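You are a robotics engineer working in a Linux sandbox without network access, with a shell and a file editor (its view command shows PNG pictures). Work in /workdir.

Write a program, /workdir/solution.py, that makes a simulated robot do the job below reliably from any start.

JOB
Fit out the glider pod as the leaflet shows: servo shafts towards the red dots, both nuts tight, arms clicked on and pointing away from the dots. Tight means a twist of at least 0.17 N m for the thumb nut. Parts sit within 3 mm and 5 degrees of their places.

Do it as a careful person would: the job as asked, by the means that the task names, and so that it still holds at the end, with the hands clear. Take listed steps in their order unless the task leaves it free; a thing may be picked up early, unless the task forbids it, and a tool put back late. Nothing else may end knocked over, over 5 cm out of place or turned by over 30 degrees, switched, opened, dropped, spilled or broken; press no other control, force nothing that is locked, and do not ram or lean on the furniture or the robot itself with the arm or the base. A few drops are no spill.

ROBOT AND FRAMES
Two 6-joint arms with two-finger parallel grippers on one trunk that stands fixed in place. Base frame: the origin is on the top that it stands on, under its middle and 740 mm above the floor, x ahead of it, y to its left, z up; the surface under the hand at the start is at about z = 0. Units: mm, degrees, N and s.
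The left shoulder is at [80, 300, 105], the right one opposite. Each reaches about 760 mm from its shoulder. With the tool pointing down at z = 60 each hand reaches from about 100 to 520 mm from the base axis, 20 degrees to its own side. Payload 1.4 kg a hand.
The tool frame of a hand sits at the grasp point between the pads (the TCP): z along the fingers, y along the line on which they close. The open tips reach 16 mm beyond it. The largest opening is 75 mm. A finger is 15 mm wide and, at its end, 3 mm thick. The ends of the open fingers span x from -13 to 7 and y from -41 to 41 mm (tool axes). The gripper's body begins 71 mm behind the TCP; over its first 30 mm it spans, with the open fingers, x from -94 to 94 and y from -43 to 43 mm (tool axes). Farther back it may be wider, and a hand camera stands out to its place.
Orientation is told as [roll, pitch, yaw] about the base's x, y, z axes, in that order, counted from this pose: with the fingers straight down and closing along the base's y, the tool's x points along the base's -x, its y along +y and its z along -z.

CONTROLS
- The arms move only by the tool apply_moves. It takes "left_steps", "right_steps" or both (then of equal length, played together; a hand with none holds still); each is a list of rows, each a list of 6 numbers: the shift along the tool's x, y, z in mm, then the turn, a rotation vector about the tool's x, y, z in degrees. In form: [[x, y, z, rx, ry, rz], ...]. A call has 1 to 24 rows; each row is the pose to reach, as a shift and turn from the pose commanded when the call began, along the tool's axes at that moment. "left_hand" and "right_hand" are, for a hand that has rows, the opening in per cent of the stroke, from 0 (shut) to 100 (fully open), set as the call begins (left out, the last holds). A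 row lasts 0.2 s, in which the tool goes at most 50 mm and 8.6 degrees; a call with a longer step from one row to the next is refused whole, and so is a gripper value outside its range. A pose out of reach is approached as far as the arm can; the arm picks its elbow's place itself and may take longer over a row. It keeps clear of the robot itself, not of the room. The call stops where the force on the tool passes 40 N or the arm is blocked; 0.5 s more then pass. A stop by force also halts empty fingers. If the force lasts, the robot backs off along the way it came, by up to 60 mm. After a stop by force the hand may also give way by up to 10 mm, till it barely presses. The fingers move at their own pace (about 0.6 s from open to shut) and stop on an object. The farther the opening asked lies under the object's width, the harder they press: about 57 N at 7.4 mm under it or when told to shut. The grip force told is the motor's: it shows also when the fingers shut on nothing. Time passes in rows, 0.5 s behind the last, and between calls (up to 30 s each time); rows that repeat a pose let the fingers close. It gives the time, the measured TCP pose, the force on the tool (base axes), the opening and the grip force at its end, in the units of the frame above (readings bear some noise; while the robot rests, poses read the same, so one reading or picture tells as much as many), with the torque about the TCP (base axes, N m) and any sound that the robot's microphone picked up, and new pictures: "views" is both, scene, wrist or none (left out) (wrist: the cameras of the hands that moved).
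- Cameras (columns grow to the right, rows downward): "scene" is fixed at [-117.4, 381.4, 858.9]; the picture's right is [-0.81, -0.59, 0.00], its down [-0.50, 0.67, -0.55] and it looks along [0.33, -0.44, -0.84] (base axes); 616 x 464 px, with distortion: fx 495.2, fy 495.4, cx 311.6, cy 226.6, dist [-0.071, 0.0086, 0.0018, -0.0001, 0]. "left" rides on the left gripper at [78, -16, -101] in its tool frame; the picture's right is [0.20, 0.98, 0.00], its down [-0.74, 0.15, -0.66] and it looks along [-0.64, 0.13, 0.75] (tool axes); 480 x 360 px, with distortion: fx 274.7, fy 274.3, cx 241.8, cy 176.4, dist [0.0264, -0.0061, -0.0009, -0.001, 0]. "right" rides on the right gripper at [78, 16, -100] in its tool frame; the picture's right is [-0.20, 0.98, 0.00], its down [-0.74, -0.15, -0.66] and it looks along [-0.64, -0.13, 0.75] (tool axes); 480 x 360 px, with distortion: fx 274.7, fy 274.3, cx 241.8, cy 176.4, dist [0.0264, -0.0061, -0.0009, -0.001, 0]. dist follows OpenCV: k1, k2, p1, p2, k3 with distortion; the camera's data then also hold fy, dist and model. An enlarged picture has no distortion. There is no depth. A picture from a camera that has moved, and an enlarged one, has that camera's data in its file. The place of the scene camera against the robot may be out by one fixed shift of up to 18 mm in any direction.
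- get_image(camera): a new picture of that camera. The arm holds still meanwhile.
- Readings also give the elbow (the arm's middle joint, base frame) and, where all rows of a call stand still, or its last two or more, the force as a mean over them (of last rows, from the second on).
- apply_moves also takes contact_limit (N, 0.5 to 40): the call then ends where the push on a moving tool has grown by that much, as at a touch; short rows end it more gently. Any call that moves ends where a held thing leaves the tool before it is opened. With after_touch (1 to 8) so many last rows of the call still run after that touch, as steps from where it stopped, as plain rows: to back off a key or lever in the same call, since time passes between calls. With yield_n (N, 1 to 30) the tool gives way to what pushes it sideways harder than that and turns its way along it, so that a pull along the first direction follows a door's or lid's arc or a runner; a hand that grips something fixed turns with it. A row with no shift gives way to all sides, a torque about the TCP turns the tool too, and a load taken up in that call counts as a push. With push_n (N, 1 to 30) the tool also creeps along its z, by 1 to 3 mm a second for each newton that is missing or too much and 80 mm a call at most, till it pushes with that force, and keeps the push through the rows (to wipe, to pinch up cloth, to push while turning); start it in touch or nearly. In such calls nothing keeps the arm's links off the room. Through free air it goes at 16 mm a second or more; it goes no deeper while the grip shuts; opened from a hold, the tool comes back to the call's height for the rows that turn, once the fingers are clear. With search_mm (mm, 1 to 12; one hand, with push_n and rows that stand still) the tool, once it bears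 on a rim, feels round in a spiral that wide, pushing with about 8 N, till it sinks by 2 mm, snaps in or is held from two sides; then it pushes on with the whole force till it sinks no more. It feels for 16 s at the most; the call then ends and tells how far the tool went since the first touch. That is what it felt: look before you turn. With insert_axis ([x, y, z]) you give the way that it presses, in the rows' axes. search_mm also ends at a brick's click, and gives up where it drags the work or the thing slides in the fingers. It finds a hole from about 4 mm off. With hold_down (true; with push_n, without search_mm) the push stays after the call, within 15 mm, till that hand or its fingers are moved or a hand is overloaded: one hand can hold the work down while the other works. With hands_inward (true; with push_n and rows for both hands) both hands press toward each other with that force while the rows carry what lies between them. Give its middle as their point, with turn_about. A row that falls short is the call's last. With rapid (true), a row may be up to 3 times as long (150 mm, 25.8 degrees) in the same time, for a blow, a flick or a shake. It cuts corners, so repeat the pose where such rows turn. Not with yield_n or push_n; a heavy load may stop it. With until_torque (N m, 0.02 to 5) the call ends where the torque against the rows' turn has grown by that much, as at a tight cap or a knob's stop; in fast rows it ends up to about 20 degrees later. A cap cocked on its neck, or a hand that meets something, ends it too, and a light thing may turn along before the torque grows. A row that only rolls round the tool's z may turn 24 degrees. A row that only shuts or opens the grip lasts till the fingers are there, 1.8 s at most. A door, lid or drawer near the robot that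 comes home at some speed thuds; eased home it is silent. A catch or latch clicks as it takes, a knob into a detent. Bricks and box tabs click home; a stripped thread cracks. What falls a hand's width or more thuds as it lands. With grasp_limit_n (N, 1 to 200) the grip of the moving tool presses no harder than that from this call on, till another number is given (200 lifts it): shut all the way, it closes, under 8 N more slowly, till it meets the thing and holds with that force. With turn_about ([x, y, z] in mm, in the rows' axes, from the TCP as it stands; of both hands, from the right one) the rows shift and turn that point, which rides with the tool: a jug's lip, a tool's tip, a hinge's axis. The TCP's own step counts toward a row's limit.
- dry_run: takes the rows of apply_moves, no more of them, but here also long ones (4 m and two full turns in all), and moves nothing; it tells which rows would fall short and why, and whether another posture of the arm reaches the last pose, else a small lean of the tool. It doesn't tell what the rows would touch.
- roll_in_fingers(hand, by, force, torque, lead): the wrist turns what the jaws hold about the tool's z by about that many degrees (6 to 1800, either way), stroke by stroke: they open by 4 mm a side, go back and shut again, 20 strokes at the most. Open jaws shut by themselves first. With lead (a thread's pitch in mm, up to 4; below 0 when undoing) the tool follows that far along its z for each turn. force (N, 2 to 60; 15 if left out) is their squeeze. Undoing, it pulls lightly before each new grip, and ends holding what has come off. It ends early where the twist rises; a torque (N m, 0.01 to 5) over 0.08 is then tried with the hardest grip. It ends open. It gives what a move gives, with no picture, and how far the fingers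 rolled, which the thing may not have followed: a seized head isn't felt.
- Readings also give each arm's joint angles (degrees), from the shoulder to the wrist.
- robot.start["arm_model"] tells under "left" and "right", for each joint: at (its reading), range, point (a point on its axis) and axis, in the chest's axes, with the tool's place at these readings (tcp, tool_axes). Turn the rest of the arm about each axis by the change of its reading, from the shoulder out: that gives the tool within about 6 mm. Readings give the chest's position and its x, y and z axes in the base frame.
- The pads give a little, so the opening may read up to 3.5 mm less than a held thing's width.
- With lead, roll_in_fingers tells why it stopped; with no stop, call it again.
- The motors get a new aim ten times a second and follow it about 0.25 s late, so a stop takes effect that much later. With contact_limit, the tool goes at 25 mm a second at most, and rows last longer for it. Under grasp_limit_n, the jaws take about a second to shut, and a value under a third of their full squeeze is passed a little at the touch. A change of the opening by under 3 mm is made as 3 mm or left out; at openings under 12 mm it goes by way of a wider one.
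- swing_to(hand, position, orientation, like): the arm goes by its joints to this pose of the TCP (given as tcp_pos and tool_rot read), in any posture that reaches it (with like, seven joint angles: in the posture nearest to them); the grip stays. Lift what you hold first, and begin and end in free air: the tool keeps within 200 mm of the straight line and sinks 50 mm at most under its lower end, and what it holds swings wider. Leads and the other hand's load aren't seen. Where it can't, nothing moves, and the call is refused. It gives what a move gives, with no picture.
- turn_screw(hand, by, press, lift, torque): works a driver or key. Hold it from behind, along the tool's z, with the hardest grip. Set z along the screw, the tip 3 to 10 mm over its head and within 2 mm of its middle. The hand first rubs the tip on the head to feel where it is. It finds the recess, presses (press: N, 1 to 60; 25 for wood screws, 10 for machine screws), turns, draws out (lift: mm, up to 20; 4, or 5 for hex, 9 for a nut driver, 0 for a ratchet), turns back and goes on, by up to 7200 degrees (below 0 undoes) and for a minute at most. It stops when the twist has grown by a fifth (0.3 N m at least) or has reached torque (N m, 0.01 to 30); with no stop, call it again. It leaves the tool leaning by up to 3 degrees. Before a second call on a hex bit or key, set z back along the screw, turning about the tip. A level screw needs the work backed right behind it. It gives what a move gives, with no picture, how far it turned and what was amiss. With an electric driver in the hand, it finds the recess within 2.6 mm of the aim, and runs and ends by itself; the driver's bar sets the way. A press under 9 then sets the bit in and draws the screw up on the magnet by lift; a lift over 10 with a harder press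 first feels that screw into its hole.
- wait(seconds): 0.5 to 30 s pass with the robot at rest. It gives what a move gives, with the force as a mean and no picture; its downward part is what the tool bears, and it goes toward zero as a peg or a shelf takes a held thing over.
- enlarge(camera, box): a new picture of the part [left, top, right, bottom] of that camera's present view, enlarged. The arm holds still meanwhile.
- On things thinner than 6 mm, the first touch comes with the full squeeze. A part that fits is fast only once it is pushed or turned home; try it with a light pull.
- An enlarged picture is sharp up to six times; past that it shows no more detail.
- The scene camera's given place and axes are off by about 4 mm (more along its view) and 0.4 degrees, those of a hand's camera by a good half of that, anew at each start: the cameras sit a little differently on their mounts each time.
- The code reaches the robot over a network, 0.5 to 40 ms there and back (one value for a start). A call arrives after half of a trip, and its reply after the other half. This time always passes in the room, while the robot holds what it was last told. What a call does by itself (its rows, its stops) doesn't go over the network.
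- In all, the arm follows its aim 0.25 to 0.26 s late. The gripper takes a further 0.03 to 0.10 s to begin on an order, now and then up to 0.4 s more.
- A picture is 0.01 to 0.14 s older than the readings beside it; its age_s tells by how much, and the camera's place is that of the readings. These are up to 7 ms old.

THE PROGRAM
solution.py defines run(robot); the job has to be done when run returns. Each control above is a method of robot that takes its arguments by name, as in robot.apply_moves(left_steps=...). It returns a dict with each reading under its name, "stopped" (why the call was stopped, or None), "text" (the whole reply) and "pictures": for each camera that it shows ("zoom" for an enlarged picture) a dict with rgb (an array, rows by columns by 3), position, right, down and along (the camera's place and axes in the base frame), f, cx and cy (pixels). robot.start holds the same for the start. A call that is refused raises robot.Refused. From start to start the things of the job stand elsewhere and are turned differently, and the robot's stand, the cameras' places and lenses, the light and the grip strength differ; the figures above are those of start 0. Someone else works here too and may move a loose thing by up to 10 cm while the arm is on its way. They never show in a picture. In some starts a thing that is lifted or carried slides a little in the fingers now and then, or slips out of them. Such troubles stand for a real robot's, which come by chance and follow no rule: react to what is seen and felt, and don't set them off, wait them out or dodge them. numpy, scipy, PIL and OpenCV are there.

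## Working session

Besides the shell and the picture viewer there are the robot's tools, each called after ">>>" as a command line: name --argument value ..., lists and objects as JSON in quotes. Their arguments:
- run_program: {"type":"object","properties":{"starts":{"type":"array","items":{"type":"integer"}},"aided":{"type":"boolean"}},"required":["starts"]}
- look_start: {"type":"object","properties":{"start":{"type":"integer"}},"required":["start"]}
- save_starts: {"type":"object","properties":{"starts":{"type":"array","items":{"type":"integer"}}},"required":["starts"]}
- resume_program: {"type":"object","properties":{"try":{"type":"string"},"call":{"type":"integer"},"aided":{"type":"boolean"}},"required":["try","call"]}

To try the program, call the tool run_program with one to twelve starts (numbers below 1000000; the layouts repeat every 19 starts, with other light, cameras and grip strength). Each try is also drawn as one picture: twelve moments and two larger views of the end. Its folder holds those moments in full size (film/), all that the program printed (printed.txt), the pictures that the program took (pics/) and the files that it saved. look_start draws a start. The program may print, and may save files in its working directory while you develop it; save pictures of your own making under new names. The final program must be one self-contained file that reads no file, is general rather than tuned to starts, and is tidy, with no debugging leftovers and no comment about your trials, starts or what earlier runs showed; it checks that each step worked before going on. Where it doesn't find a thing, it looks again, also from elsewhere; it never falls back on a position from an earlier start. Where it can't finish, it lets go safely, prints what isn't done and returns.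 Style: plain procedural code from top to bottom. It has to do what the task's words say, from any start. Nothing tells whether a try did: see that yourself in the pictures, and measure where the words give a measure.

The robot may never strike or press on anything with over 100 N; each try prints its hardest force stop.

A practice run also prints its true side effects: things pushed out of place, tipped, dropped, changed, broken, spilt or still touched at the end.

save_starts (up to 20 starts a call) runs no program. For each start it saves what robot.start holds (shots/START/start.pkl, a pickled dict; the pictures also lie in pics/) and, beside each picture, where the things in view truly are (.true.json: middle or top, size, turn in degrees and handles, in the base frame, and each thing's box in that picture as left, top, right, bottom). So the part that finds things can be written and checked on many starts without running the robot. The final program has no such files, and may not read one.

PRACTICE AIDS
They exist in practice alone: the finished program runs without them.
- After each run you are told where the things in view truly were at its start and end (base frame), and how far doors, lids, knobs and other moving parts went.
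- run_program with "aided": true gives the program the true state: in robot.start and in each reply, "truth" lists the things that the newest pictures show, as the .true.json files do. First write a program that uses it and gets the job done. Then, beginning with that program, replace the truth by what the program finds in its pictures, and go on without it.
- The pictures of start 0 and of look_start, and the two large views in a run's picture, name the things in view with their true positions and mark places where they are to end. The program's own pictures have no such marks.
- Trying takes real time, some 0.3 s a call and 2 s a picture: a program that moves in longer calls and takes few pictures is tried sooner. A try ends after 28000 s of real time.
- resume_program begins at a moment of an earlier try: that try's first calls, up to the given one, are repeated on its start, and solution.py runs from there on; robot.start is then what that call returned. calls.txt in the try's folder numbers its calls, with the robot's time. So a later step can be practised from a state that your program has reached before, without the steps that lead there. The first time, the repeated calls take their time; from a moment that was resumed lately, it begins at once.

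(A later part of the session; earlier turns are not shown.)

>>> run_program --starts '[1]'

```text
start 1: the program ran to its end; ended at 91 s after 126 calls; force stops 0; side effects: none; picture: runs/004_start1/film.png
truly, at the start (base frame, mm): standard servo middle [464.0, 234.0, 23.0], turned 32.0 degrees; standard servo middle [395.0, 51.0, 23.0], turned -107.0 degrees; standard servo middle [419.0, 136.0, 23.0], turned -106.0 degrees; clamp frame middle [414.0, -85.0, 18.0], turned -90.0 degrees; receiver battery middle [397.0, 225.0, 15.0], turned 45.0 degrees; servo arm middle [282.0, -243.0, 21.0], turned -90.0 degrees; servo arm middle [334.0, -243.0, 21.0], turned -90.0 degrees; servo arm middle [386.0, -243.0, 21.0], turned -90.0 degrees; thumb nut middle [483.0, -55.0, 7.0], turned 13.0 degrees; thumb nut middle [243.0, -318.0, 7.0], turned -38.0 degrees; top spar middle [394.0, 343.0, 15.0], turned 0.0 degrees; top spar middle [394.0, 374.0, 15.0], turned 0.0 degrees; trailing edge strip middle [394.0, 405.0, 18.0], turned 0.0 degrees; leading edge strip middle [394.0, 436.0, 20.0], turned 0.0 degrees; slotted spar middle [394.0, 467.0, 19.0], turned 0.0 degrees; slotted spar middle [394.0, 498.0, 19.0], turned 0.0 degrees
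truly, at the end (base frame, mm): standard servo middle [464.0, 234.0, 23.0], turned 32.0 degrees; standard servo middle [395.0, 51.0, 23.0], turned -107.0 degrees; standard servo middle [419.0, 136.0, 23.0], turned -106.0 degrees; clamp frame middle [414.0, -85.0, 18.0], turned -90.0 degrees; receiver battery middle [397.0, 225.0, 15.0], turned 45.0 degrees; servo arm middle [282.0, -243.0, 21.0], turned -90.0 degrees; servo arm middle [334.0, -243.0, 21.0], turned -90.0 degrees; servo arm middle [386.0, -243.0, 21.0], turned -90.0 degrees; thumb nut middle [483.0, -55.0, 7.0], turned 13.0 degrees; top spar middle [394.0, 343.0, 15.0], turned 0.0 degrees; top spar middle [394.0, 374.0, 15.0], turned 0.0 degrees; trailing edge strip middle [394.0, 405.0, 18.0], turned 0.0 degrees; leading edge strip middle [394.0, 436.0, 20.0], turned 0.0 degrees; slotted spar middle [394.0, 467.0, 19.0], turned 0.0 degrees; slotted spar middle [394.0, 498.0, 19.0], turned 0.0 degrees; glider leaflet middle [620.0, -39.0, 133.0], turned -89.0 degrees
0.2, 0.1, -0.1] [37.4, 28.0, 0.0, 69.9, 82.1, 89.8, 37.5] [-0.9, -1.5, -0.6] None
ax2 -1 76.8 [329.6, -60.6, 125.1] [0.1, 0.1, -0.1] [37.3, 28.0, 0.0, 69.7, 82.4, 89.8, 37.4] [-2.0, -1.0, -3.3] None
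ax2 -1 77.5 [329.0, -60.3, 125.2] [0.1, 0.2, -0.1] [37.4, 28.0, 0.0, 69.7, 82.5, 89.8, 37.5] [-0.3, -1.1, -1.0] None
ax2 -1 78.3 [329.3, -60.1, 126.4] [0.1, 0.1, -0.1] [37.4, 28.0, 0.0, 69.2, 82.7, 89.8, 37.5] [-5.6, -5.0, -4.5] None
ax2 -1 79.0 [330.0, -60.1, 128.0] [0.2, 0.0, -0.2] [37.3, 28.0, 0.0, 68.9, 83.0, 89.8, 37.5] [-1.0, -0.1, -1.3] None
ax2 -1 79.7 [329.2, -60.2, 129.3] [0.2, 0.0, -0.1] [37.4, 28.0, 0.0, 68.6, 83.3, 89.8, 37.5] [-1.5, -0.2, -1.6] None
ax2 -1 80.4 [329.5, -59.9, 130.4] [0.1, 0.1, -0.1] [37.4, 28.2, 0.0, 68.1, 83.7, 89.8, 37.5] [-6.9, -5.0, -3.8] None
ax2 -1 81.2 [329.7, -59.6, 130.6] [0.2, 0.0, -0.1] [37.4, 28.2, 0.0, 68.0, 83.7, 89.8, 37.5] [-1.2, -1.2, -0.1] None
ax2 -1 81.9 [330.0, -60.5, 131.8] [0.2, 0.1, -0.2] [37.3, 28.2, 0.0, 67.8, 84.0, 89.8, 37.5] [-0.3, -1.1, -0.8] None
ax2 -1 82.6 [329.3, -59.9, 132.6] [0.1, 0.1, -0.1] [37.4, 28.2, 0.0, 67.6, 84.2, 89.8, 37.5] [-1.2, -0.9, -0.8] None
ax2 -1 83.3 [329.5, -60.2, 133.8] [0.2, 0.0, -0.1] [37.3, 28.2, 0.0, 67.3, 84.4, 89.8, 37.5] [-1.9, -1.8, -2.1] None
ax2 -1 84.0 [330.8, -59.6, 135.6] [0.3, -0.1, -0.2] [37.3, 28.5, 0.0, 66.4, 84.8, 89.8, 37.5] [5.5, 3.4, 2.9] None
ax2 1 84.8 [330.5, -58.8, 135.1] [0.3, -0.1, -0.1] [37.4, 28.5, 0.0, 66.5, 84.8, 89.8, 37.5] [0.9, 0.5, 0.3] None
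ax2 1 85.5 [330.1, -59.6, 133.8] [0.1, 0.1, -0.1] [37.4, 28.5, 0.0, 66.9, 84.6, 89.8, 37.5] [0.4, -0.2, 0.5] None
ax2 1 86.2 [330.1, -59.3, 132.1] [0.1, 0.1, -0.1] [37.4, 28.5, 0.0, 67.3, 84.3, 89.8, 37.5] [1.4, 0.5, 0.5] None
ax2 1 86.9 [330.6, -59.3, 132.0] [0.2, 0.1, -0.1] [37.3, 28.5, 0.0, 67.3, 84.2, 89.8, 37.5] [0.1, -0.2, 0.3] None
ax2 1 87.6 [329.7, -59.9, 129.3] [0.0, 0.3, -0.1] [37.3, 28.5, 0.0, 67.9, 83.8, 89.8, 37.5] [1.1, 0.5, 0.6] None
ax2 1 88.4 [329.4, -59.8, 128.6] [0.0, 0.3, -0.1] [37.4, 28.4, 0.0, 68.1, 83.7, 89.8, 37.5] [1.7, 1.8, 0.2] None
ax2 1 89.1 [329.9, -59.7, 127.5] [0.0, 0.3, -0.2] [37.3, 28.5, 0.0, 68.4, 83.3, 89.8, 37.5] [1.4, 1.2, 1.9] None
ax2 1 89.8 [329.9, -59.7, 127.5] [0.0, 0.3, -0.2] [37.3, 28.5, 0.0, 68.4, 83.3, 89.8, 37.5] [0.6, 1.8, 0.1] None
ax2 1 90.5 [329.7, -59.6, 125.3] [0.0, 0.3, -0.1] [37.4, 28.4, 0.0, 68.9, 82.9, 89.8, 37.5] [1.5, 0.7, 1.5] None
ax2 1 91.2 [329.9, -59.4, 124.4] [0.0, 0.3, -0.1] [37.4, 28.4, 0.0, 69.2, 82.6, 89.8, 37.5] [3.7, 1.9, 1.0] None
```

```bash
cd /workdir && head -c 7500 runs/004_start1/printed.txt
```

```text
['Refused', 'start']
right hand would fall short: row 1 (row 1: joint 4 at its end (1 is at the shoulder); short by 276.0 mm and 0.0 degrees; no clear posture reaches the last pose from here)
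every row is in reach
t: 1.0
left_tcp_pos: [396.5, 296.5, 114.0]
left_tool_rot: [-0.2, 1.6, 0.0]
left_ft_force: [0.4, 0.1, -0.2]
left_mean force: [0.08, -0.05, -0.24]
left_moment: [-0.01, -0.01, -0.02]
left_gripper_width: 74.9
left_grasp_force: 0.0
left_joint angles: [0.4, 25.8, 0.0, 75.7, 80.1, 89.8, 0.4]
left_elbow: [195.1, 299.1, 342.9]
right_tcp_pos: [397.7, -297.4, 120.8]
right_tool_rot: [0.2, 1.7, 0.0]
right_ft_force: [1.2, 0.1, 0.3]
right_mean force: [-0.11, 0.08, -0.2]
right_moment: [0.01, 0.03, -0.02]
right_gripper_width: 74.9
right_grasp_force: 0.1
right_joint angles: [0.3, 26.4, 0.0, 73.3, 82.1, 89.8, 0.3]
right_elbow: [197.0, -299.0, 342.0]
right joints allow a turn about the tool's z of: [120.0, -120.0]
chest position: [-0.0, 0.0, 105.1]
chest axes: [[1.0, 0.0, 0.0], [0.0, 1.0, 0.0], [0.0, 0.0, 1.0]]
dict_keys(['stopped', 'text', 't', 'left_tcp_pos', 'left_tool_rot', 'left_ft_force', 'left_mean force', 'left_moment', 'left_gripper_width', 'left_grasp_force', 'left_joint angles', 'left_elbow', 'right_tcp_pos', 'right_tool_rot', 'right_ft_force', 'right_mean force', 'right_moment', 'right_gripper_width', 'right_grasp_force', 'right_joint angles', 'right_elbow', "right joints allow a turn about the tool's z of", 'chest position', 'chest axes', 'pictures'])
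t: 2.1
left_tcp_pos: [396.5, 296.6, 114.0]
left_tool_rot: [-0.2, 1.6, 0.0]
left_ft_force: [0.7, -1.0, 0.1]
left_moment: [0.0, 0.03, 0.0]
left_gripper_width: 74.9
left_grasp_force: 0.1
left_joint angles: [0.4, 25.8, 0.0, 75.7, 80.1, 89.8, 0.4]
left_elbow: [195.1, 299.1, 342.9]
right_tcp_pos: [329.5, -58.7, 124.9]
right_tool_rot: [0.3, -0.1, 0.0]
right_ft_force: [-1.6, -1.2, -1.7]
right_moment: [0.1, -0.03, 0.01]
right_gripper_width: 74.9
right_grasp_force: 0.1
right_joint angles: [37.5, 28.0, 0.0, 69.6, 82.1, 89.8, 37.5]
right_elbow: [174.0, -212.0, 337.9]
chest position: [-0.0, 0.0, 105.1]
chest axes: [[1.0, 0.0, 0.0], [0.0, 1.0, 0.0], [0.0, 0.0, 1.0]]
taken
dict_keys(['stopped', 'text', 'taken', 'pictures'])
wait 4.6 [329.2, -58.5, 125.1] [0.3, -0.1, 0.1] [37.5, 28.0, 0.0, 69.6, 82.2, 89.8, 37.5] [-0.9, -0.8, -1.3] None
ax0 1 5.3 [328.8, -58.0, 125.0] [0.4, -0.1, 0.0] [37.6, 27.9, 0.0, 69.6, 82.2, 89.8, 37.6] [1.1, 1.0, 0.0] None
ax0 1 6.1 [327.8, -58.0, 124.3] [0.2, 0.1, 0.0] [37.7, 27.9, 0.0, 69.9, 82.1, 89.8, 37.7] [2.0, 0.9, 0.5] None
ax0 1 6.8 [327.1, -58.6, 124.1] [0.1, 0.2, 0.0] [37.7, 27.8, 0.0, 70.1, 82.1, 89.8, 37.7] [2.1, 1.6, 0.4] None
ax0 1 7.5 [325.4, -59.4, 123.9] [0.1, 0.3, -0.1] [37.8, 27.5, 0.0, 70.7, 82.0, 89.8, 37.8] [1.6, 1.4, 0.2] None
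ax0 1 8.2 [325.3, -59.4, 123.8] [0.1, 0.3, -0.1] [37.8, 27.5, 0.0, 70.7, 82.1, 89.8, 37.8] [1.8, 0.2, 0.7] None
ax0 1 8.9 [323.6, -59.1, 123.8] [0.0, 0.4, -0.1] [38.0, 27.2, 0.0, 71.1, 82.0, 89.8, 38.1] [1.7, 1.3, 1.6] None
ax0 1 9.7 [322.7, -59.7, 123.8] [0.0, 0.4, -0.2] [37.9, 26.9, 0.0, 71.5, 81.8, 89.8, 38.1] [2.1, 1.0, 0.4] None
ax0 1 10.4 [322.4, -59.3, 123.7] [0.0, 0.4, -0.1] [38.0, 26.9, 0.0, 71.5, 81.8, 89.8, 38.2] [1.8, 0.1, 1.4] None
ax0 1 11.1 [321.3, -59.0, 123.3] [0.0, 0.4, -0.2] [38.2, 26.9, 0.0, 71.7, 81.8, 89.8, 38.3] [2.5, 1.4, 1.5] None
ax0 1 11.8 [320.0, -59.3, 124.0] [0.0, 0.4, -0.2] [38.3, 26.5, 0.0, 72.1, 81.8, 89.8, 38.4] [1.1, 1.4, 0.5] None
ax0 -1 12.6 [320.2, -59.5, 124.0] [0.0, 0.4, -0.2] [38.2, 26.5, 0.0, 72.1, 81.8, 89.8, 38.4] [0.9, 0.6, 0.4] None
ax0 -1 13.3 [320.7, -60.0, 123.9] [0.0, 0.4, -0.3] [38.1, 26.5, 0.0, 72.0, 81.8, 89.8, 38.4] [0.1, 0.1, 0.2] None
ax0 -1 14.0 [321.2, -59.7, 124.7] [0.1, 0.3, -0.3] [38.1, 26.6, 0.0, 71.8, 81.8, 89.8, 38.4] [-1.0, -0.3, -2.1] None
ax0 -1 14.7 [322.0, -59.2, 125.2] [0.2, 0.2, -0.3] [38.1, 26.6, 0.0, 71.6, 81.8, 89.8, 38.3] [-1.2, -0.8, -1.1] None
ax0 -1 15.4 [323.6, -59.0, 124.9] [0.2, 0.1, -0.2] [38.0, 27.0, 0.0, 71.2, 81.8, 89.8, 38.2] [-2.4, -1.6, -1.5] None
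ax0 -1 16.2 [324.0, -59.4, 124.6] [0.2, 0.2, -0.2] [37.9, 27.0, 0.0, 71.2, 81.8, 89.8, 38.1] [-1.4, -1.1, 0.5] None
ax0 -1 16.9 [325.9, -58.9, 125.3] [0.3, 0.0, -0.2] [37.8, 27.3, 0.0, 70.6, 82.0, 89.8, 38.0] [-1.4, -1.2, -0.3] None
ax0 -1 17.6 [326.4, -58.6, 125.2] [0.3, 0.0, -0.2] [37.7, 27.4, 0.0, 70.4, 82.0, 89.8, 38.0] [-2.3, -0.5, -1.1] None
ax0 -1 18.3 [327.8, -58.7, 124.9] [0.3, 0.0, -0.2] [37.6, 27.7, 0.0, 70.1, 82.1, 89.8, 37.8] [-1.8, -1.3, -0.4] None
ax0 -1 19.1 [329.3, -58.7, 125.8] [0.3, 0.0, -0.2] [37.5, 28.0, 0.0, 69.4, 82.4, 89.8, 37.7] [-1.2, -1.5, 0.2] None
ax0 -1 19.8 [329.9, -58.5, 125.8] [0.3, 0.0, -0.2] [37.5, 28.2, 0.0, 69.2, 82.4, 89.8, 37.7] [-3.9, -2.1, -2.0] None
ax0 -1 20.5 [330.0, -58.4, 125.8] [0.3, 0.0, -0.2] [37.5, 28.2, 0.0, 69.2, 82.4, 89.8, 37.7] [-1.7, -0.5, -0.8] None
ax0 -1 21.3 [331.6, -59.3, 125.2] [0.3, 0.0, -0.2] [37.2, 28.4, 0.0, 68.9, 82.5, 89.8, 37.4] [-7.6, -3.7, -3.3] None
ax0 -1 22.0 [333.3, -58.8, 124.8] [0.3, 0.0, -0.2] [37.1, 28.8, 0.0, 68.4, 82.6, 89.8, 37.3] [-0.5, -1.0, 0.2] None
ax0 -1 22.8 [333.7, -58.4, 124.5] [0.3, 0.0, -0.2] [37.1, 28.9, 0.0, 68.3, 82.7, 89.8, 37.3] [-1.3, -0.9, -0.2] None
ax0 -1 23.5 [334.3, -58.3, 125.4] [0.3, 0.0, -0.2] [37.1, 29.1, 0.0, 67.8, 82.9, 89.8, 37.3] [-2.6, -1.7, 0.3] None
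ax0 -1 24.2 [335.3, -58.4, 125.1] [0.3, 0.0, -0.2] [37.0, 29.3, 0.0, 67.7, 82.9, 89.8, 37.2] [-2.9, -2.0, -1.6] None
ax0 -1 24.9 [336.5, -58.3, 126.2] [0.3, 0.0, -0.2] [36.9, 29.5, 0.0, 67.0, 83.3, 89.8, 37.1] [-2.7, -1.2, -1.6] None
ax0 -1 25.6 [338.0, -58.7, 126.0] [0.3, 0.0, -0.2] [36.7, 29.9, 0.0, 66.5, 83.4, 89.8, 37.0] [-2.3, -0.9, -1.0] None
ax0 -1 26.4 [338.0, -58.7, 126.0] [0.3, 0.0, -0.2] [36.7, 29.9, 0.0, 66.5, 83.4, 89.8, 37.0] [-1.4, -1.0, -1.2] None
ax0 1 27.1 [338.0, -58.7, 126.0] [0.3, 0.0, -0.2] [36.7, 29.9, 0.0, 66.5, 83.4, 89.8, 37.0] [-1.0, -1.2, -0.9] None
ax0 1 27.8 [338.0, -58.6, 126.0] [0.3, 0.0, -0.2] [36.8, 29.9, 0.0, 66.5, 83.4, 89.8, 37.0] [0.3, 0.3, -0.7] None
ax0 1 28.5 [338.0, -58.6, 126.0] [0.3, 0.0, -0.2] [36.8, 29.9, 0.0, 66.5, 83.4, 89.8, 37.0] [0.9, 0.9, 0.9] None
ax0 1 29.2 [336.6, -59.1, 124.5] [0.0, 0.3, -0.2] [36.8, 29.8, 0.0, 67.0, 83.3, 89.8, 37.0] [1.5, 0.4, 0.5] None
ax0 1 30.0 [335.9, -59.4, 124.5] [0.0, 0.3, -0.1] [36.9, 29.7, 0.0, 67.2, 83.3, 89.8, 37.0] [2.0, 0.7, 0.3] None
ax0 1 30.7 [334.3, -59.6, 124.4] [0.0, 0.4, -0.1] [37.0, 29.4, 0.0, 67.7, 83.2, 89.8, 37.1] [3.1, 0.7, 0.0] None
ax0 1 31.4 [333.4, -60.2, 124.2] [0.0, 0.4, -0.1] [36.9, 29.1, 0.0, 68.2, 83.0, 89.8, 37.1] [1.4, 1.1, 1.1] None
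ax0 1 32.1 [332.0, -59.4, 123.7] [0.0, 0.4, -0.1] [37.2, 29.0, 0.0, 68.4, 82.9, 89.8, 37.3] [2.5, 1.0, 1.6] None
ax0 1 32.8 [331.5, -60.1, 123.6] [0.0, 0.4, -0.1] [37.2, 28.7, 0.0, 68.9, 82.7, 89.8, 37.3] [0.3, 2.0, 0.6] None
ax0 1 33.6 [330.6, -59.3, 123.2] [0.0, 0.4, -0.1] [37.3, 28.6, 0.0, 69.1, 82.6, 89.8, 37.4] [2.3, 2.4, 1.1] None
ax1 1 34.3 [329.9, -58.6, 123.3] [0.0, 0.4, -0.1] [37.5, 28.6, 0.0, 69.1, 82.6, 89.8, 37.6] [1.7, 0.2, 0.3] None
ax1 1 35.0 [329.8, -57.9, 124.1] [0.0, 0.3, -0.1] [37.5, 28.6, 0.0, 68.9, 82.7, 89.8, 37.6] [-0.9, -0.8, -0.7] None
ax1 1 35.7 [329.9, -57.4, 124.0] [0.1, 0.3, -0.1] [37.6, 28.7, 0.0, 68.9, 82.6, 89.8, 37.7] [-0.6, -0.5, -0.6] None
ax1 1 36.5 [329.7, -56.2, 125.0] [0.2, 0.1, -0.1] [37.8, 28.7, 0.0, 68.6, 82.8, 89.8, 37.8] [-1.9, -2.3, -1.1] None
ax1 1 37.2 [330.0, -55.0, 125.9] [0.3, 0.0, -0.1] [37.9, 28.8, 0.0, 68.2, 82.8, 89.8, 38.0] [-2.9, -2.1, -1.0] None
ax1 1 37.9 [330.4, -54.4, 
```

```bash
cd /workdir && ls runs/004_start1/pics
```

```text
000_left.json
000_left.png
000_right.json
000_right.png
000_scene.json
000_scene.png
005_right.json
005_right.png
```

View /workdir/runs/004_start1/pics/005_right.png

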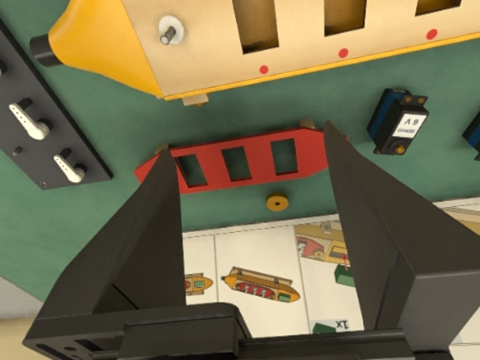

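```bash
cd /workdir && cat > solution.py <<'E'
import numpy as np, pickle, time
np.set_printoptions(precision=2,suppress=True,linewidth=200)
def run(robot):
    log=[]
    def look(h,p,o,zooms=()):
        try: r=robot.swing_to(hand=h,position=p,orientation=o)
        except robot.Refused as e:
            print('refused',p,o,e); return
        r=robot.wait(seconds=0.5)
        pics=[robot.get_image(camera=h)['pictures'][h]]
        for b in zooms: pics.append(robot.enlarge(camera=h,box=b)['pictures']['zoom'])
        log.append(dict(h=h,p=p,o=o,r=r,pics=pics))
        print(h,p,o,r[h+'_tcp_pos'],r[h+'_tool_rot'],r[h+'_joint angles'],r['stopped'])
    Z=[[0,0,240,180],[240,0,480,180],[120,40,360,220]]
    look('right',[310,-30,125],[0,0,0],Z)
    look('right',[310,-90,110],[0,0,0],Z)
    look('right',[310,30,110],[0,0,0],Z)
    look('right',[310,130,110],[0,0,20],Z)
    look('right',[310,-20,120],[0,0,90],Z)
    look('right',[310,110,120],[0,0,90],Z)
    look('right',[310,-80,120],[0,0,90],Z)
    look('right',[414,-85,80],[0,0,90],Z)
    look('right',[414,-120,100],[0,0,0],Z)
    look('right',[334,-243,70],[0,0,0],Z)
    look('right',[334,-243,70],[0,0,90],Z)
    look('right',[240,-30,110],[0,-25,0],Z)
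    look('right',[380,-300,125],[0,0,0])
    look('left',[419,136,90],[0,0,0],Z)
    look('left',[419,136,90],[0,0,-90],Z)
    look('left',[397,225,80],[0,0,-45],Z)
    look('left',[310,130,120],[0,0,-90],Z)
    look('left',[310,0,120],[0,0,-90],Z)
    look('left',[330,0,120],[0,0,-150],Z)
    look('left',[310,-20,125],[0,0,0],Z)
    look('left',[310,80,125],[0,0,0],Z)
    pickle.dump(log,open('log.pkl','wb'))
E
```

```text
(no output)
```

>>> run_program --starts '[1]'

```text
start 1: the program ran to its end; ended at 42 s after 113 calls; force stops 0; side effects: none; picture: runs/005_start1/film.png
truly, at the start (base frame, mm): standard servo middle [464.0, 234.0, 23.0], turned 32.0 degrees; standard servo middle [395.0, 51.0, 23.0], turned -107.0 degrees; standard servo middle [419.0, 136.0, 23.0], turned -106.0 degrees; clamp frame middle [414.0, -85.0, 18.0], turned -90.0 degrees; receiver battery middle [397.0, 225.0, 15.0], turned 45.0 degrees; servo arm middle [282.0, -243.0, 21.0], turned -90.0 degrees; servo arm middle [334.0, -243.0, 21.0], turned -90.0 degrees; servo arm middle [386.0, -243.0, 21.0], turned -90.0 degrees; thumb nut middle [483.0, -55.0, 7.0], turned 13.0 degrees; thumb nut middle [243.0, -318.0, 7.0], turned -38.0 degrees; top spar middle [394.0, 343.0, 15.0], turned 0.0 degrees; top spar middle [394.0, 374.0, 15.0], turned 0.0 degrees; trailing edge strip middle [394.0, 405.0, 18.0], turned 0.0 degrees; leading edge strip middle [394.0, 436.0, 20.0], turned 0.0 degrees; slotted spar middle [394.0, 467.0, 19.0], turned 0.0 degrees; slotted spar middle [394.0, 498.0, 19.0], turned 0.0 degrees
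truly, at the end (base frame, mm): standard servo middle [464.0, 234.0, 23.0], turned 32.0 degrees; standard servo middle [395.0, 51.0, 23.0], turned -107.0 degrees; standard servo middle [419.0, 136.0, 23.0], turned -106.0 degrees; clamp frame middle [414.0, -85.0, 18.0], turned -90.0 degrees; receiver battery middle [397.0, 225.0, 15.0], turned 45.0 degrees; servo arm middle [282.0, -243.0, 21.0], turned -90.0 degrees; servo arm middle [334.0, -243.0, 21.0], turned -90.0 degrees; servo arm middle [386.0, -243.0, 21.0], turned -90.0 degrees; thumb nut middle [483.0, -55.0, 7.0], turned 13.0 degrees; thumb nut middle [243.0, -318.0, 7.0], turned -38.0 degrees; top spar middle [394.0, 343.0, 15.0], turned 0.0 degrees; glider leaflet middle [620.0, -39.0, 133.0], turned -89.0 degrees; top spar middle [394.0, 374.0, 15.0], turned 0.0 degrees; trailing edge strip middle [394.0, 405.0, 18.0], turned 0.0 degrees; leading edge strip middle [394.0, 436.0, 20.0], turned 0.0 degrees; slotted spar middle [394.0, 467.0, 19.0], turned 0.0 degrees
right [310, -30, 125] [0, 0, 0] [308.9, -27.5, 125.4] [0.4, 0.1, 0.5] [42.8, 29.3, 0.0, 67.6, 82.9, 89.7, 42.4] None
right [310, -90, 110] [0, 0, 0] [310.1, -88.6, 109.6] [0.0, 0.4, 0.1] [35.6, 20.2, 0.0, 84.3, 75.8, 89.8, 35.5] None
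right [310, 30, 110] [0, 0, 0] [309.0, 30.2, 111.6] [0.3, 0.2, 0.3] [48.3, 41.1, 0.0, 51.8, 87.0, 89.6, 48.0] None
refused [310, 130, 110] [0, 0, 20] it found no way there; nothing moved
right [310, -20, 120] [0, 0, 90] [310.2, -20.8, 118.6] [0.3, 0.1, 89.7] [52.2, 31.9, 0.0, 65.2, 83.2, 89.9, -37.5] None
refused [310, 110, 120] [0, 0, 90] it found no way there; nothing moved
right [310, -80, 120] [0, 0, 90] [310.9, -79.4, 119.2] [0.3, 0.2, 90.0] [46.5, 20.8, 0.0, 81.2, 78.3, 89.9, -43.5] None
right [414, -85, 80] [0, 0, 90] [413.8, -85.9, 79.9] [0.0, 0.1, 89.9] [36.1, 39.0, 0.0, 62.5, 78.5, 90.1, -53.7] None
right [414, -120, 100] [0, 0, 0] [414.2, -120.4, 99.3] [0.0, 0.1, 0.1] [24.3, 39.1, 0.0, 57.9, 83.1, 89.9, 24.2] None
right [334, -243, 70] [0, 0, 0] [335.2, -243.3, 69.5] [-0.1, 0.1, 0.0] [10.1, 12.7, 0.0, 103.2, 64.3, 90.1, 10.2] None
right [334, -243, 70] [0, 0, 90] [334.2, -243.0, 69.6] [0.3, 0.0, 89.9] [20.1, 6.1, 0.0, 110.9, 63.3, 89.9, -69.8] None
right [240, -30, 110] [0, -25, 0] [239.1, -30.8, 108.2] [-0.1, -24.6, 0.2] [60.9, 4.5, 0.0, 103.4, 59.6, 111.3, 58.4] None
right [380, -300, 125] [0, 0, 0] [379.8, -300.1, 125.6] [-0.1, -0.4, 0.0] [0.0, 20.0, 0.0, 80.7, 78.9, 90.1, 0.1] None
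left [419, 136, 90] [0, 0, 0] [418.3, 133.7, 92.2] [-0.3, -0.3, -0.5] [22.5, 37.9, 0.0, 61.5, 80.2, 89.8, 22.0] None
left [419, 136, 90] [0, 0, -90] [418.5, 137.0, 88.4] [-0.3, 0.2, -89.9] [30.0, 32.9, 0.0, 70.4, 77.0, 90.0, -59.9] None
left [397, 225, 80] [0, 0, -45] [397.0, 225.5, 79.0] [0.0, 0.2, -44.9] [16.1, 25.2, 0.0, 84.2, 70.8, 90.1, -28.8] None
left [310, 130, 120] [0, 0, -90] [310.6, 128.3, 119.5] [-0.1, -0.2, -90.0] [40.6, 12.8, 0.0, 91.6, 75.6, 89.8, -49.4] None
left [310, 0, 120] [0, 0, -90] [309.8, -0.4, 121.0] [-0.2, -0.3, -90.2] [53.9, 36.2, 0.0, 57.5, 86.0, 89.7, -36.3] None
left [330, 0, 120] [0, 0, -150] [330.8, 0.0, 118.8] [-0.2, 0.0, -149.8] [54.2, 28.8, 0.0, 69.7, 81.7, 90.0, -95.6] None
left [310, -20, 125] [0, 0, 0] [308.3, -19.1, 123.9] [-0.5, -0.5, -0.3] [47.5, 38.2, 0.0, 53.6, 87.5, 90.0, 47.3] None
left [310, 80, 125] [0, 0, 0] [310.5, 79.7, 124.8] [0.1, -0.1, 0.1] [36.9, 21.3, 0.0, 79.2, 79.5, 90.2, 36.9] None
```

```bash
cd /workdir && cat > tmp/lm.py <<'E'
import sys,pickle,numpy as np,cv2
from PIL import Image
log=pickle.load(open(sys.argv[1],'rb')); n=int(sys.argv[2])
ims=[]
for a in sys.argv[3:]:
    i,j=map(int,a.split(':')); im=log[i]['pics'][j]['rgb'].copy()
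    cv2.putText(im,a,(3,14),0,0.5,(255,0,255),1); ims.append(im)
while len(ims)%n: ims.append(ims[0]*0)
Image.fromarray(np.vstack([np.hstack(ims[k:k+n]) for k in range(0,len(ims),n)])).save('/workdir/tmp/a.png')
E
python3 tmp/lm.py runs/005_start1/log.pkl 4 $(for i in $(seq 0 18); do echo $i:0; done)
```

```text
(no output)
```

View /workdir/tmp/a.png

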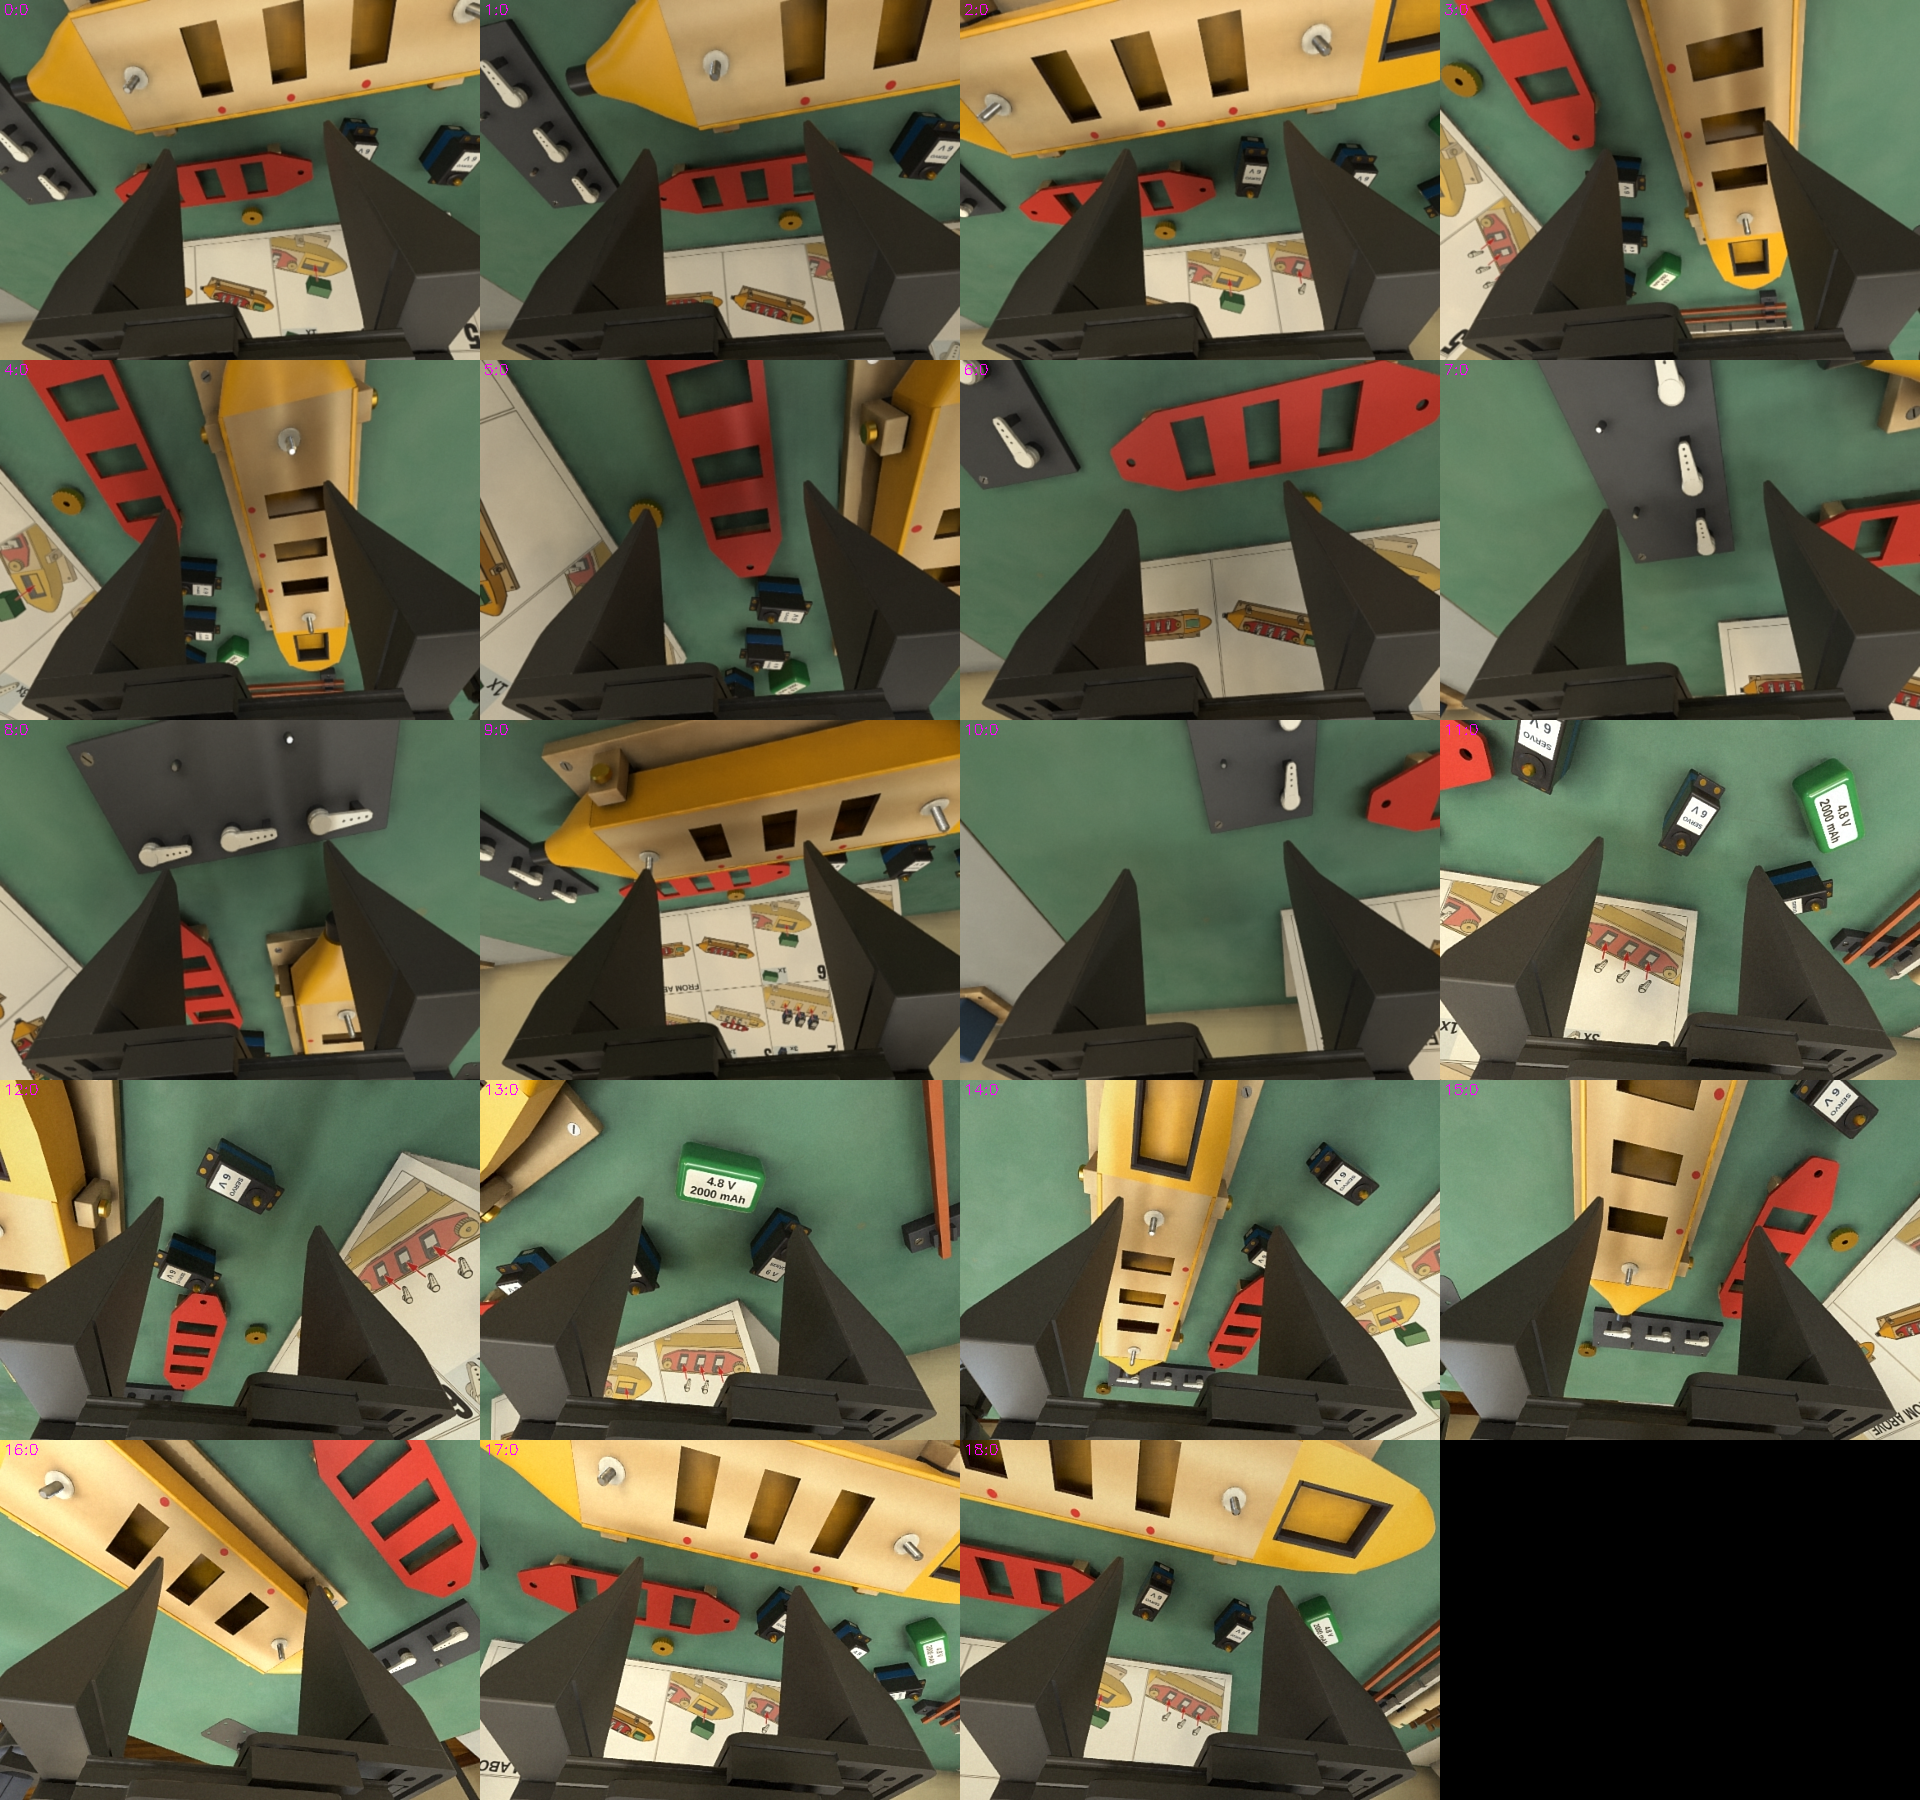

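```bash
cd /workdir && python3 tmp/lm.py runs/005_start1/log.pkl 3 1:1 4:3 9:1 8:2 7:3 12:3 11:3 13:3 18:2; python3 -c "
from PIL import Image
i=Image.open('/workdir/tmp/a.png');print(i.size)"
```

```text
(1440, 1074)
```

View /workdir/tmp/a.png

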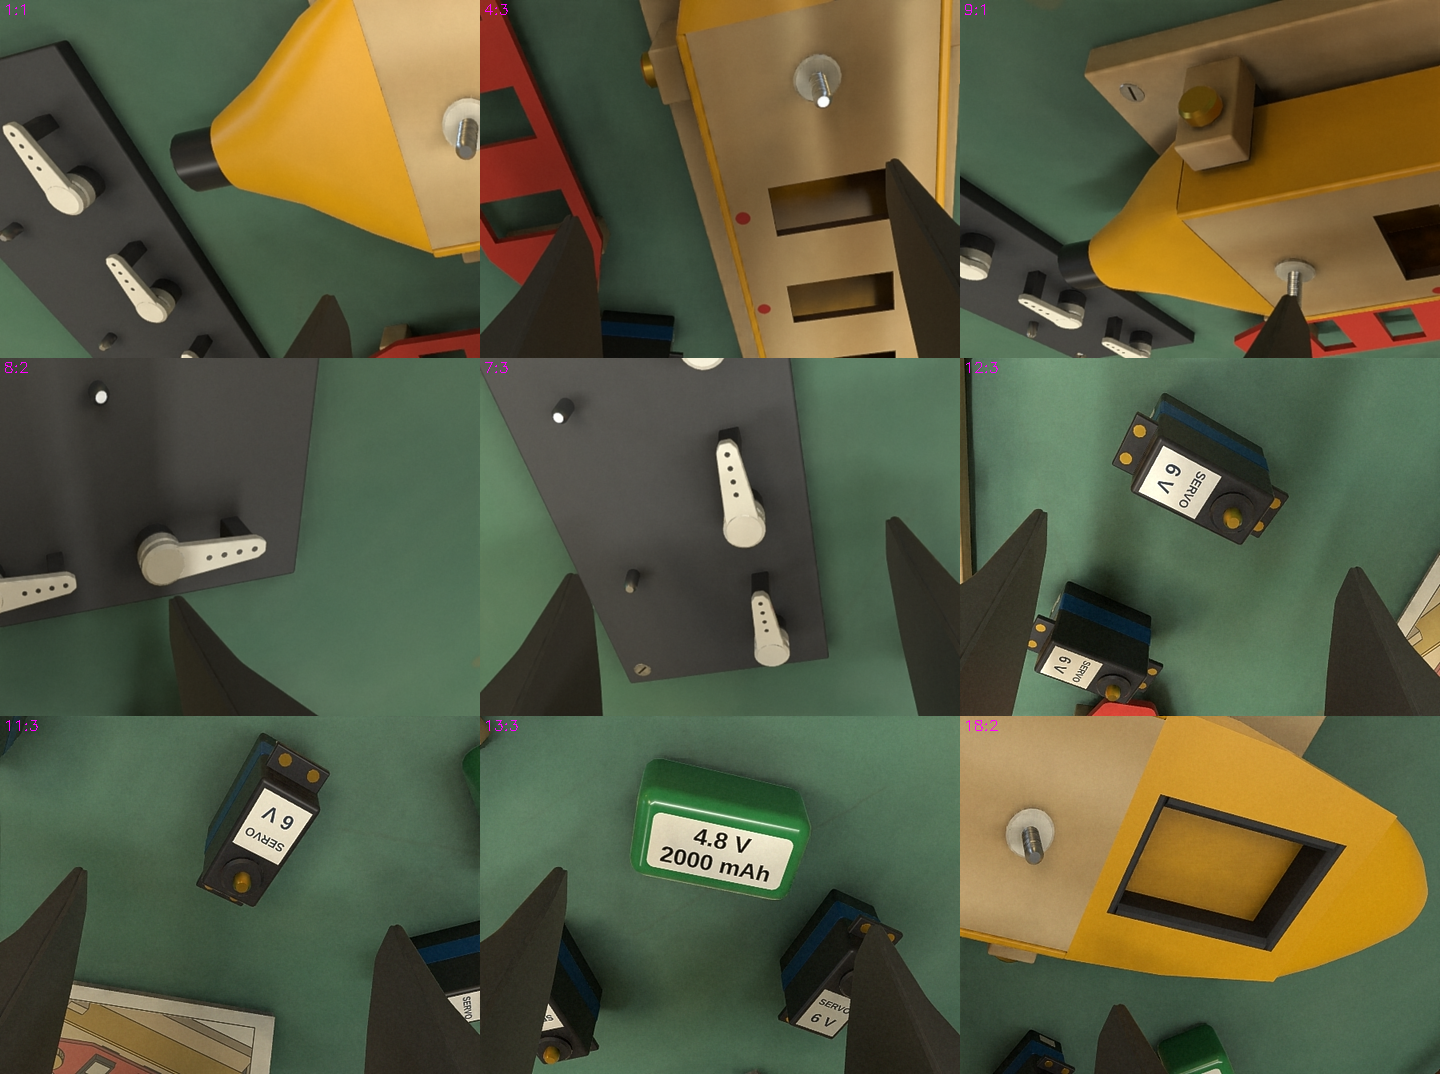

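```bash
cd /workdir && cat > tmp/vis.py <<'E'
import numpy as np, cv2, pickle
from scipy.spatial.transform import Rotation as Rot
from scipy.optimize import least_squares
from PIL import Image
np.set_printoptions(precision=2,suppress=True,linewidth=200)
def camT(p):
    T=np.eye(4); R=np.stack([p['right'],p['down'],p['along']],1); T[:3,:3]=Rot.from_matrix(R).as_matrix(); T[:3,3]=p['position']; return T
def proj(p,T,X):
    c=(np.asarray(X,float)-T[:3,3])@T[:3,:3]; x=c[...,0]/c[...,2]; y=c[...,1]/c[...,2]
    if 'dist' in p:
        k1,k2,p1,p2,k3=p['dist']; r2=x*x+y*y; g=1+k1*r2+k2*r2*r2
        x,y=x*g+2*p1*x*y+p2*(r2+2*x*x),y*g+p1*(r2+2*y*y)+2*p2*x*y
    return np.stack([p['f']*x+p['cx'],p.get('fy',p['f'])*y+p['cy']],-1)
def rays(p,T,uv):
    uv=np.asarray(uv,float).reshape(-1,1,2)
    K=np.array([[p['f'],0,p['cx']],[0,p.get('fy',p['f']),p['cy']],[0,0,1]])
    n=cv2.undistortPoints(uv,K,np.asarray(p.get('dist',np.zeros(5)),float)).reshape(-1,2)
    return np.c_[n,np.ones(len(n))]@T[:3,:3].T
def onz(p,T,uv,z):
    d=rays(p,T,uv); return T[:3,3]+d*((z-T[2,3])/d[:,2])[:,None]
def tri(obs):
    A=np.zeros((3,3));b=np.zeros(3)
    for p,T,uv in obs:
        d=rays(p,T,uv)[0];d/=np.linalg.norm(d);M=np.eye(3)-np.outer(d,d);A+=M;b+=M@T[:3,3]
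    return np.linalg.solve(A,b)
def ortho(p,T,x0,x1,y0,y1,z,s):
    xs=np.arange(x1,x0,-1/s);ys=np.arange(y1,y0,-1/s)
    X,Y=np.meshgrid(xs,ys,indexing='ij');uv=proj(p,T,np.stack([X,Y,X*0+z],-1)).astype(np.float32)
    return cv2.remap(p['rgb'],uv[...,0],uv[...,1],cv2.INTER_CUBIC)
def dT(v):
    T=np.eye(4);T[:3,:3]=Rot.from_rotvec(np.radians(v[3:6])).as_matrix();T[:3,3]=v[:3];return T
E
cat > tmp/t1.py <<'E'
import sys;sys.path.insert(0,'tmp')
from vis import *
import json
def zp(n):
    p=json.load(open(f'runs/003_start1/pics/{n:03d}_zoom.json'));p['rgb']=np.array(Image.open(f'runs/003_start1/pics/{n:03d}_zoom.png').convert('RGB'));return p
p=zp(8);T=camT(p)
print('frame',onz(p,T,[(67,788-462),(535,573-462),(132,698-462),(189,672-462),(242,770-462),(185,798-462),(250,644-462),(306,618-462),(366,592-462),(422,566-462),(476,661-462),(27,775-462),(53,826-462),(101,688-462),(157,828-462),(432,540-462),(546,537-462),(577,586-462)],20))
log=pickle.load(open('runs/005_start1/log.pkl','rb'))
P=[l['pics'][0] for l in log]
print(tri([(P[0],camT(P[0]),(291,97)),(P[3],camT(P[3]),(1688-1440,135))]))
print(tri([(P[17],camT(P[17]),(754-480,1555-1440)),(P[15],camT(P[15]),(1696-1440,1176-1080))]))
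p=zp(6);T=camT(p)
print(tri([(p,T,(930-616,193)),(P[3],camT(P[3]),(1688-1440,135))]))
for z in (50,55,60):
    print(z,onz(p,T,[(930-616,193),(789-616,261),(1069-616,127),(915-616,241),(979-616,210),(1044-616,329),(979-616,361),(691-616,423)],z))
E
python3 tmp/t1.py
```

```text
frame [[ 409.13   11.17   20.  ]
 [ 409.32 -168.15   20.  ]
 [ 429.44  -22.83   20.  ]
 [ 429.48  -44.45   20.  ]
 [ 388.37  -44.13   20.  ]
 [ 387.83  -22.5    20.  ]
 [ 429.58  -67.8    20.  ]
 [ 429.78  -89.47   20.  ]
 [ 429.35 -112.53   20.  ]
 [ 429.55 -134.55   20.  ]
 [ 388.63 -133.75   20.  ]
 [ 419.58   21.11   20.  ]
 [ 398.67   21.26   20.  ]
 [ 437.65  -15.06   20.  ]
 [ 382.24   -9.35   20.  ]
 [ 437.03 -142.46   20.  ]
 [ 420.02 -178.41   20.  ]
 [ 398.25 -178.64   20.  ]]
[312.21   4.09  58.73]
[316.44   4.81  53.91]
[311.67   5.69  54.19]
50 [[313.51   5.21  50.  ]
 [313.27  50.36  50.  ]
 [313.46 -39.93  50.  ]
 [302.32  15.55  50.  ]
 [302.42  -5.06  50.  ]
 [261.96  -5.41  50.  ]
 [261.89  15.26  50.  ]
 [282.4   95.33  50.  ]]
55 [[311.79   5.9   55.  ]
 [311.55  50.79  55.  ]
 [311.74 -38.99  55.  ]
 [300.65  16.17  55.  ]
 [300.75  -4.31  55.  ]
 [260.53  -4.67  55.  ]
 [260.46  15.89  55.  ]
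 [280.86  95.51  55.  ]]
60 [[310.06   6.58  60.  ]
 [309.83  51.22  60.  ]
 [310.01 -38.05  60.  ]
 [298.99  16.8   60.  ]
 [299.09  -3.57  60.  ]
 [259.1   -3.92  60.  ]
 [259.03  16.52  60.  ]
 [279.31  95.68  60.  ]]
```

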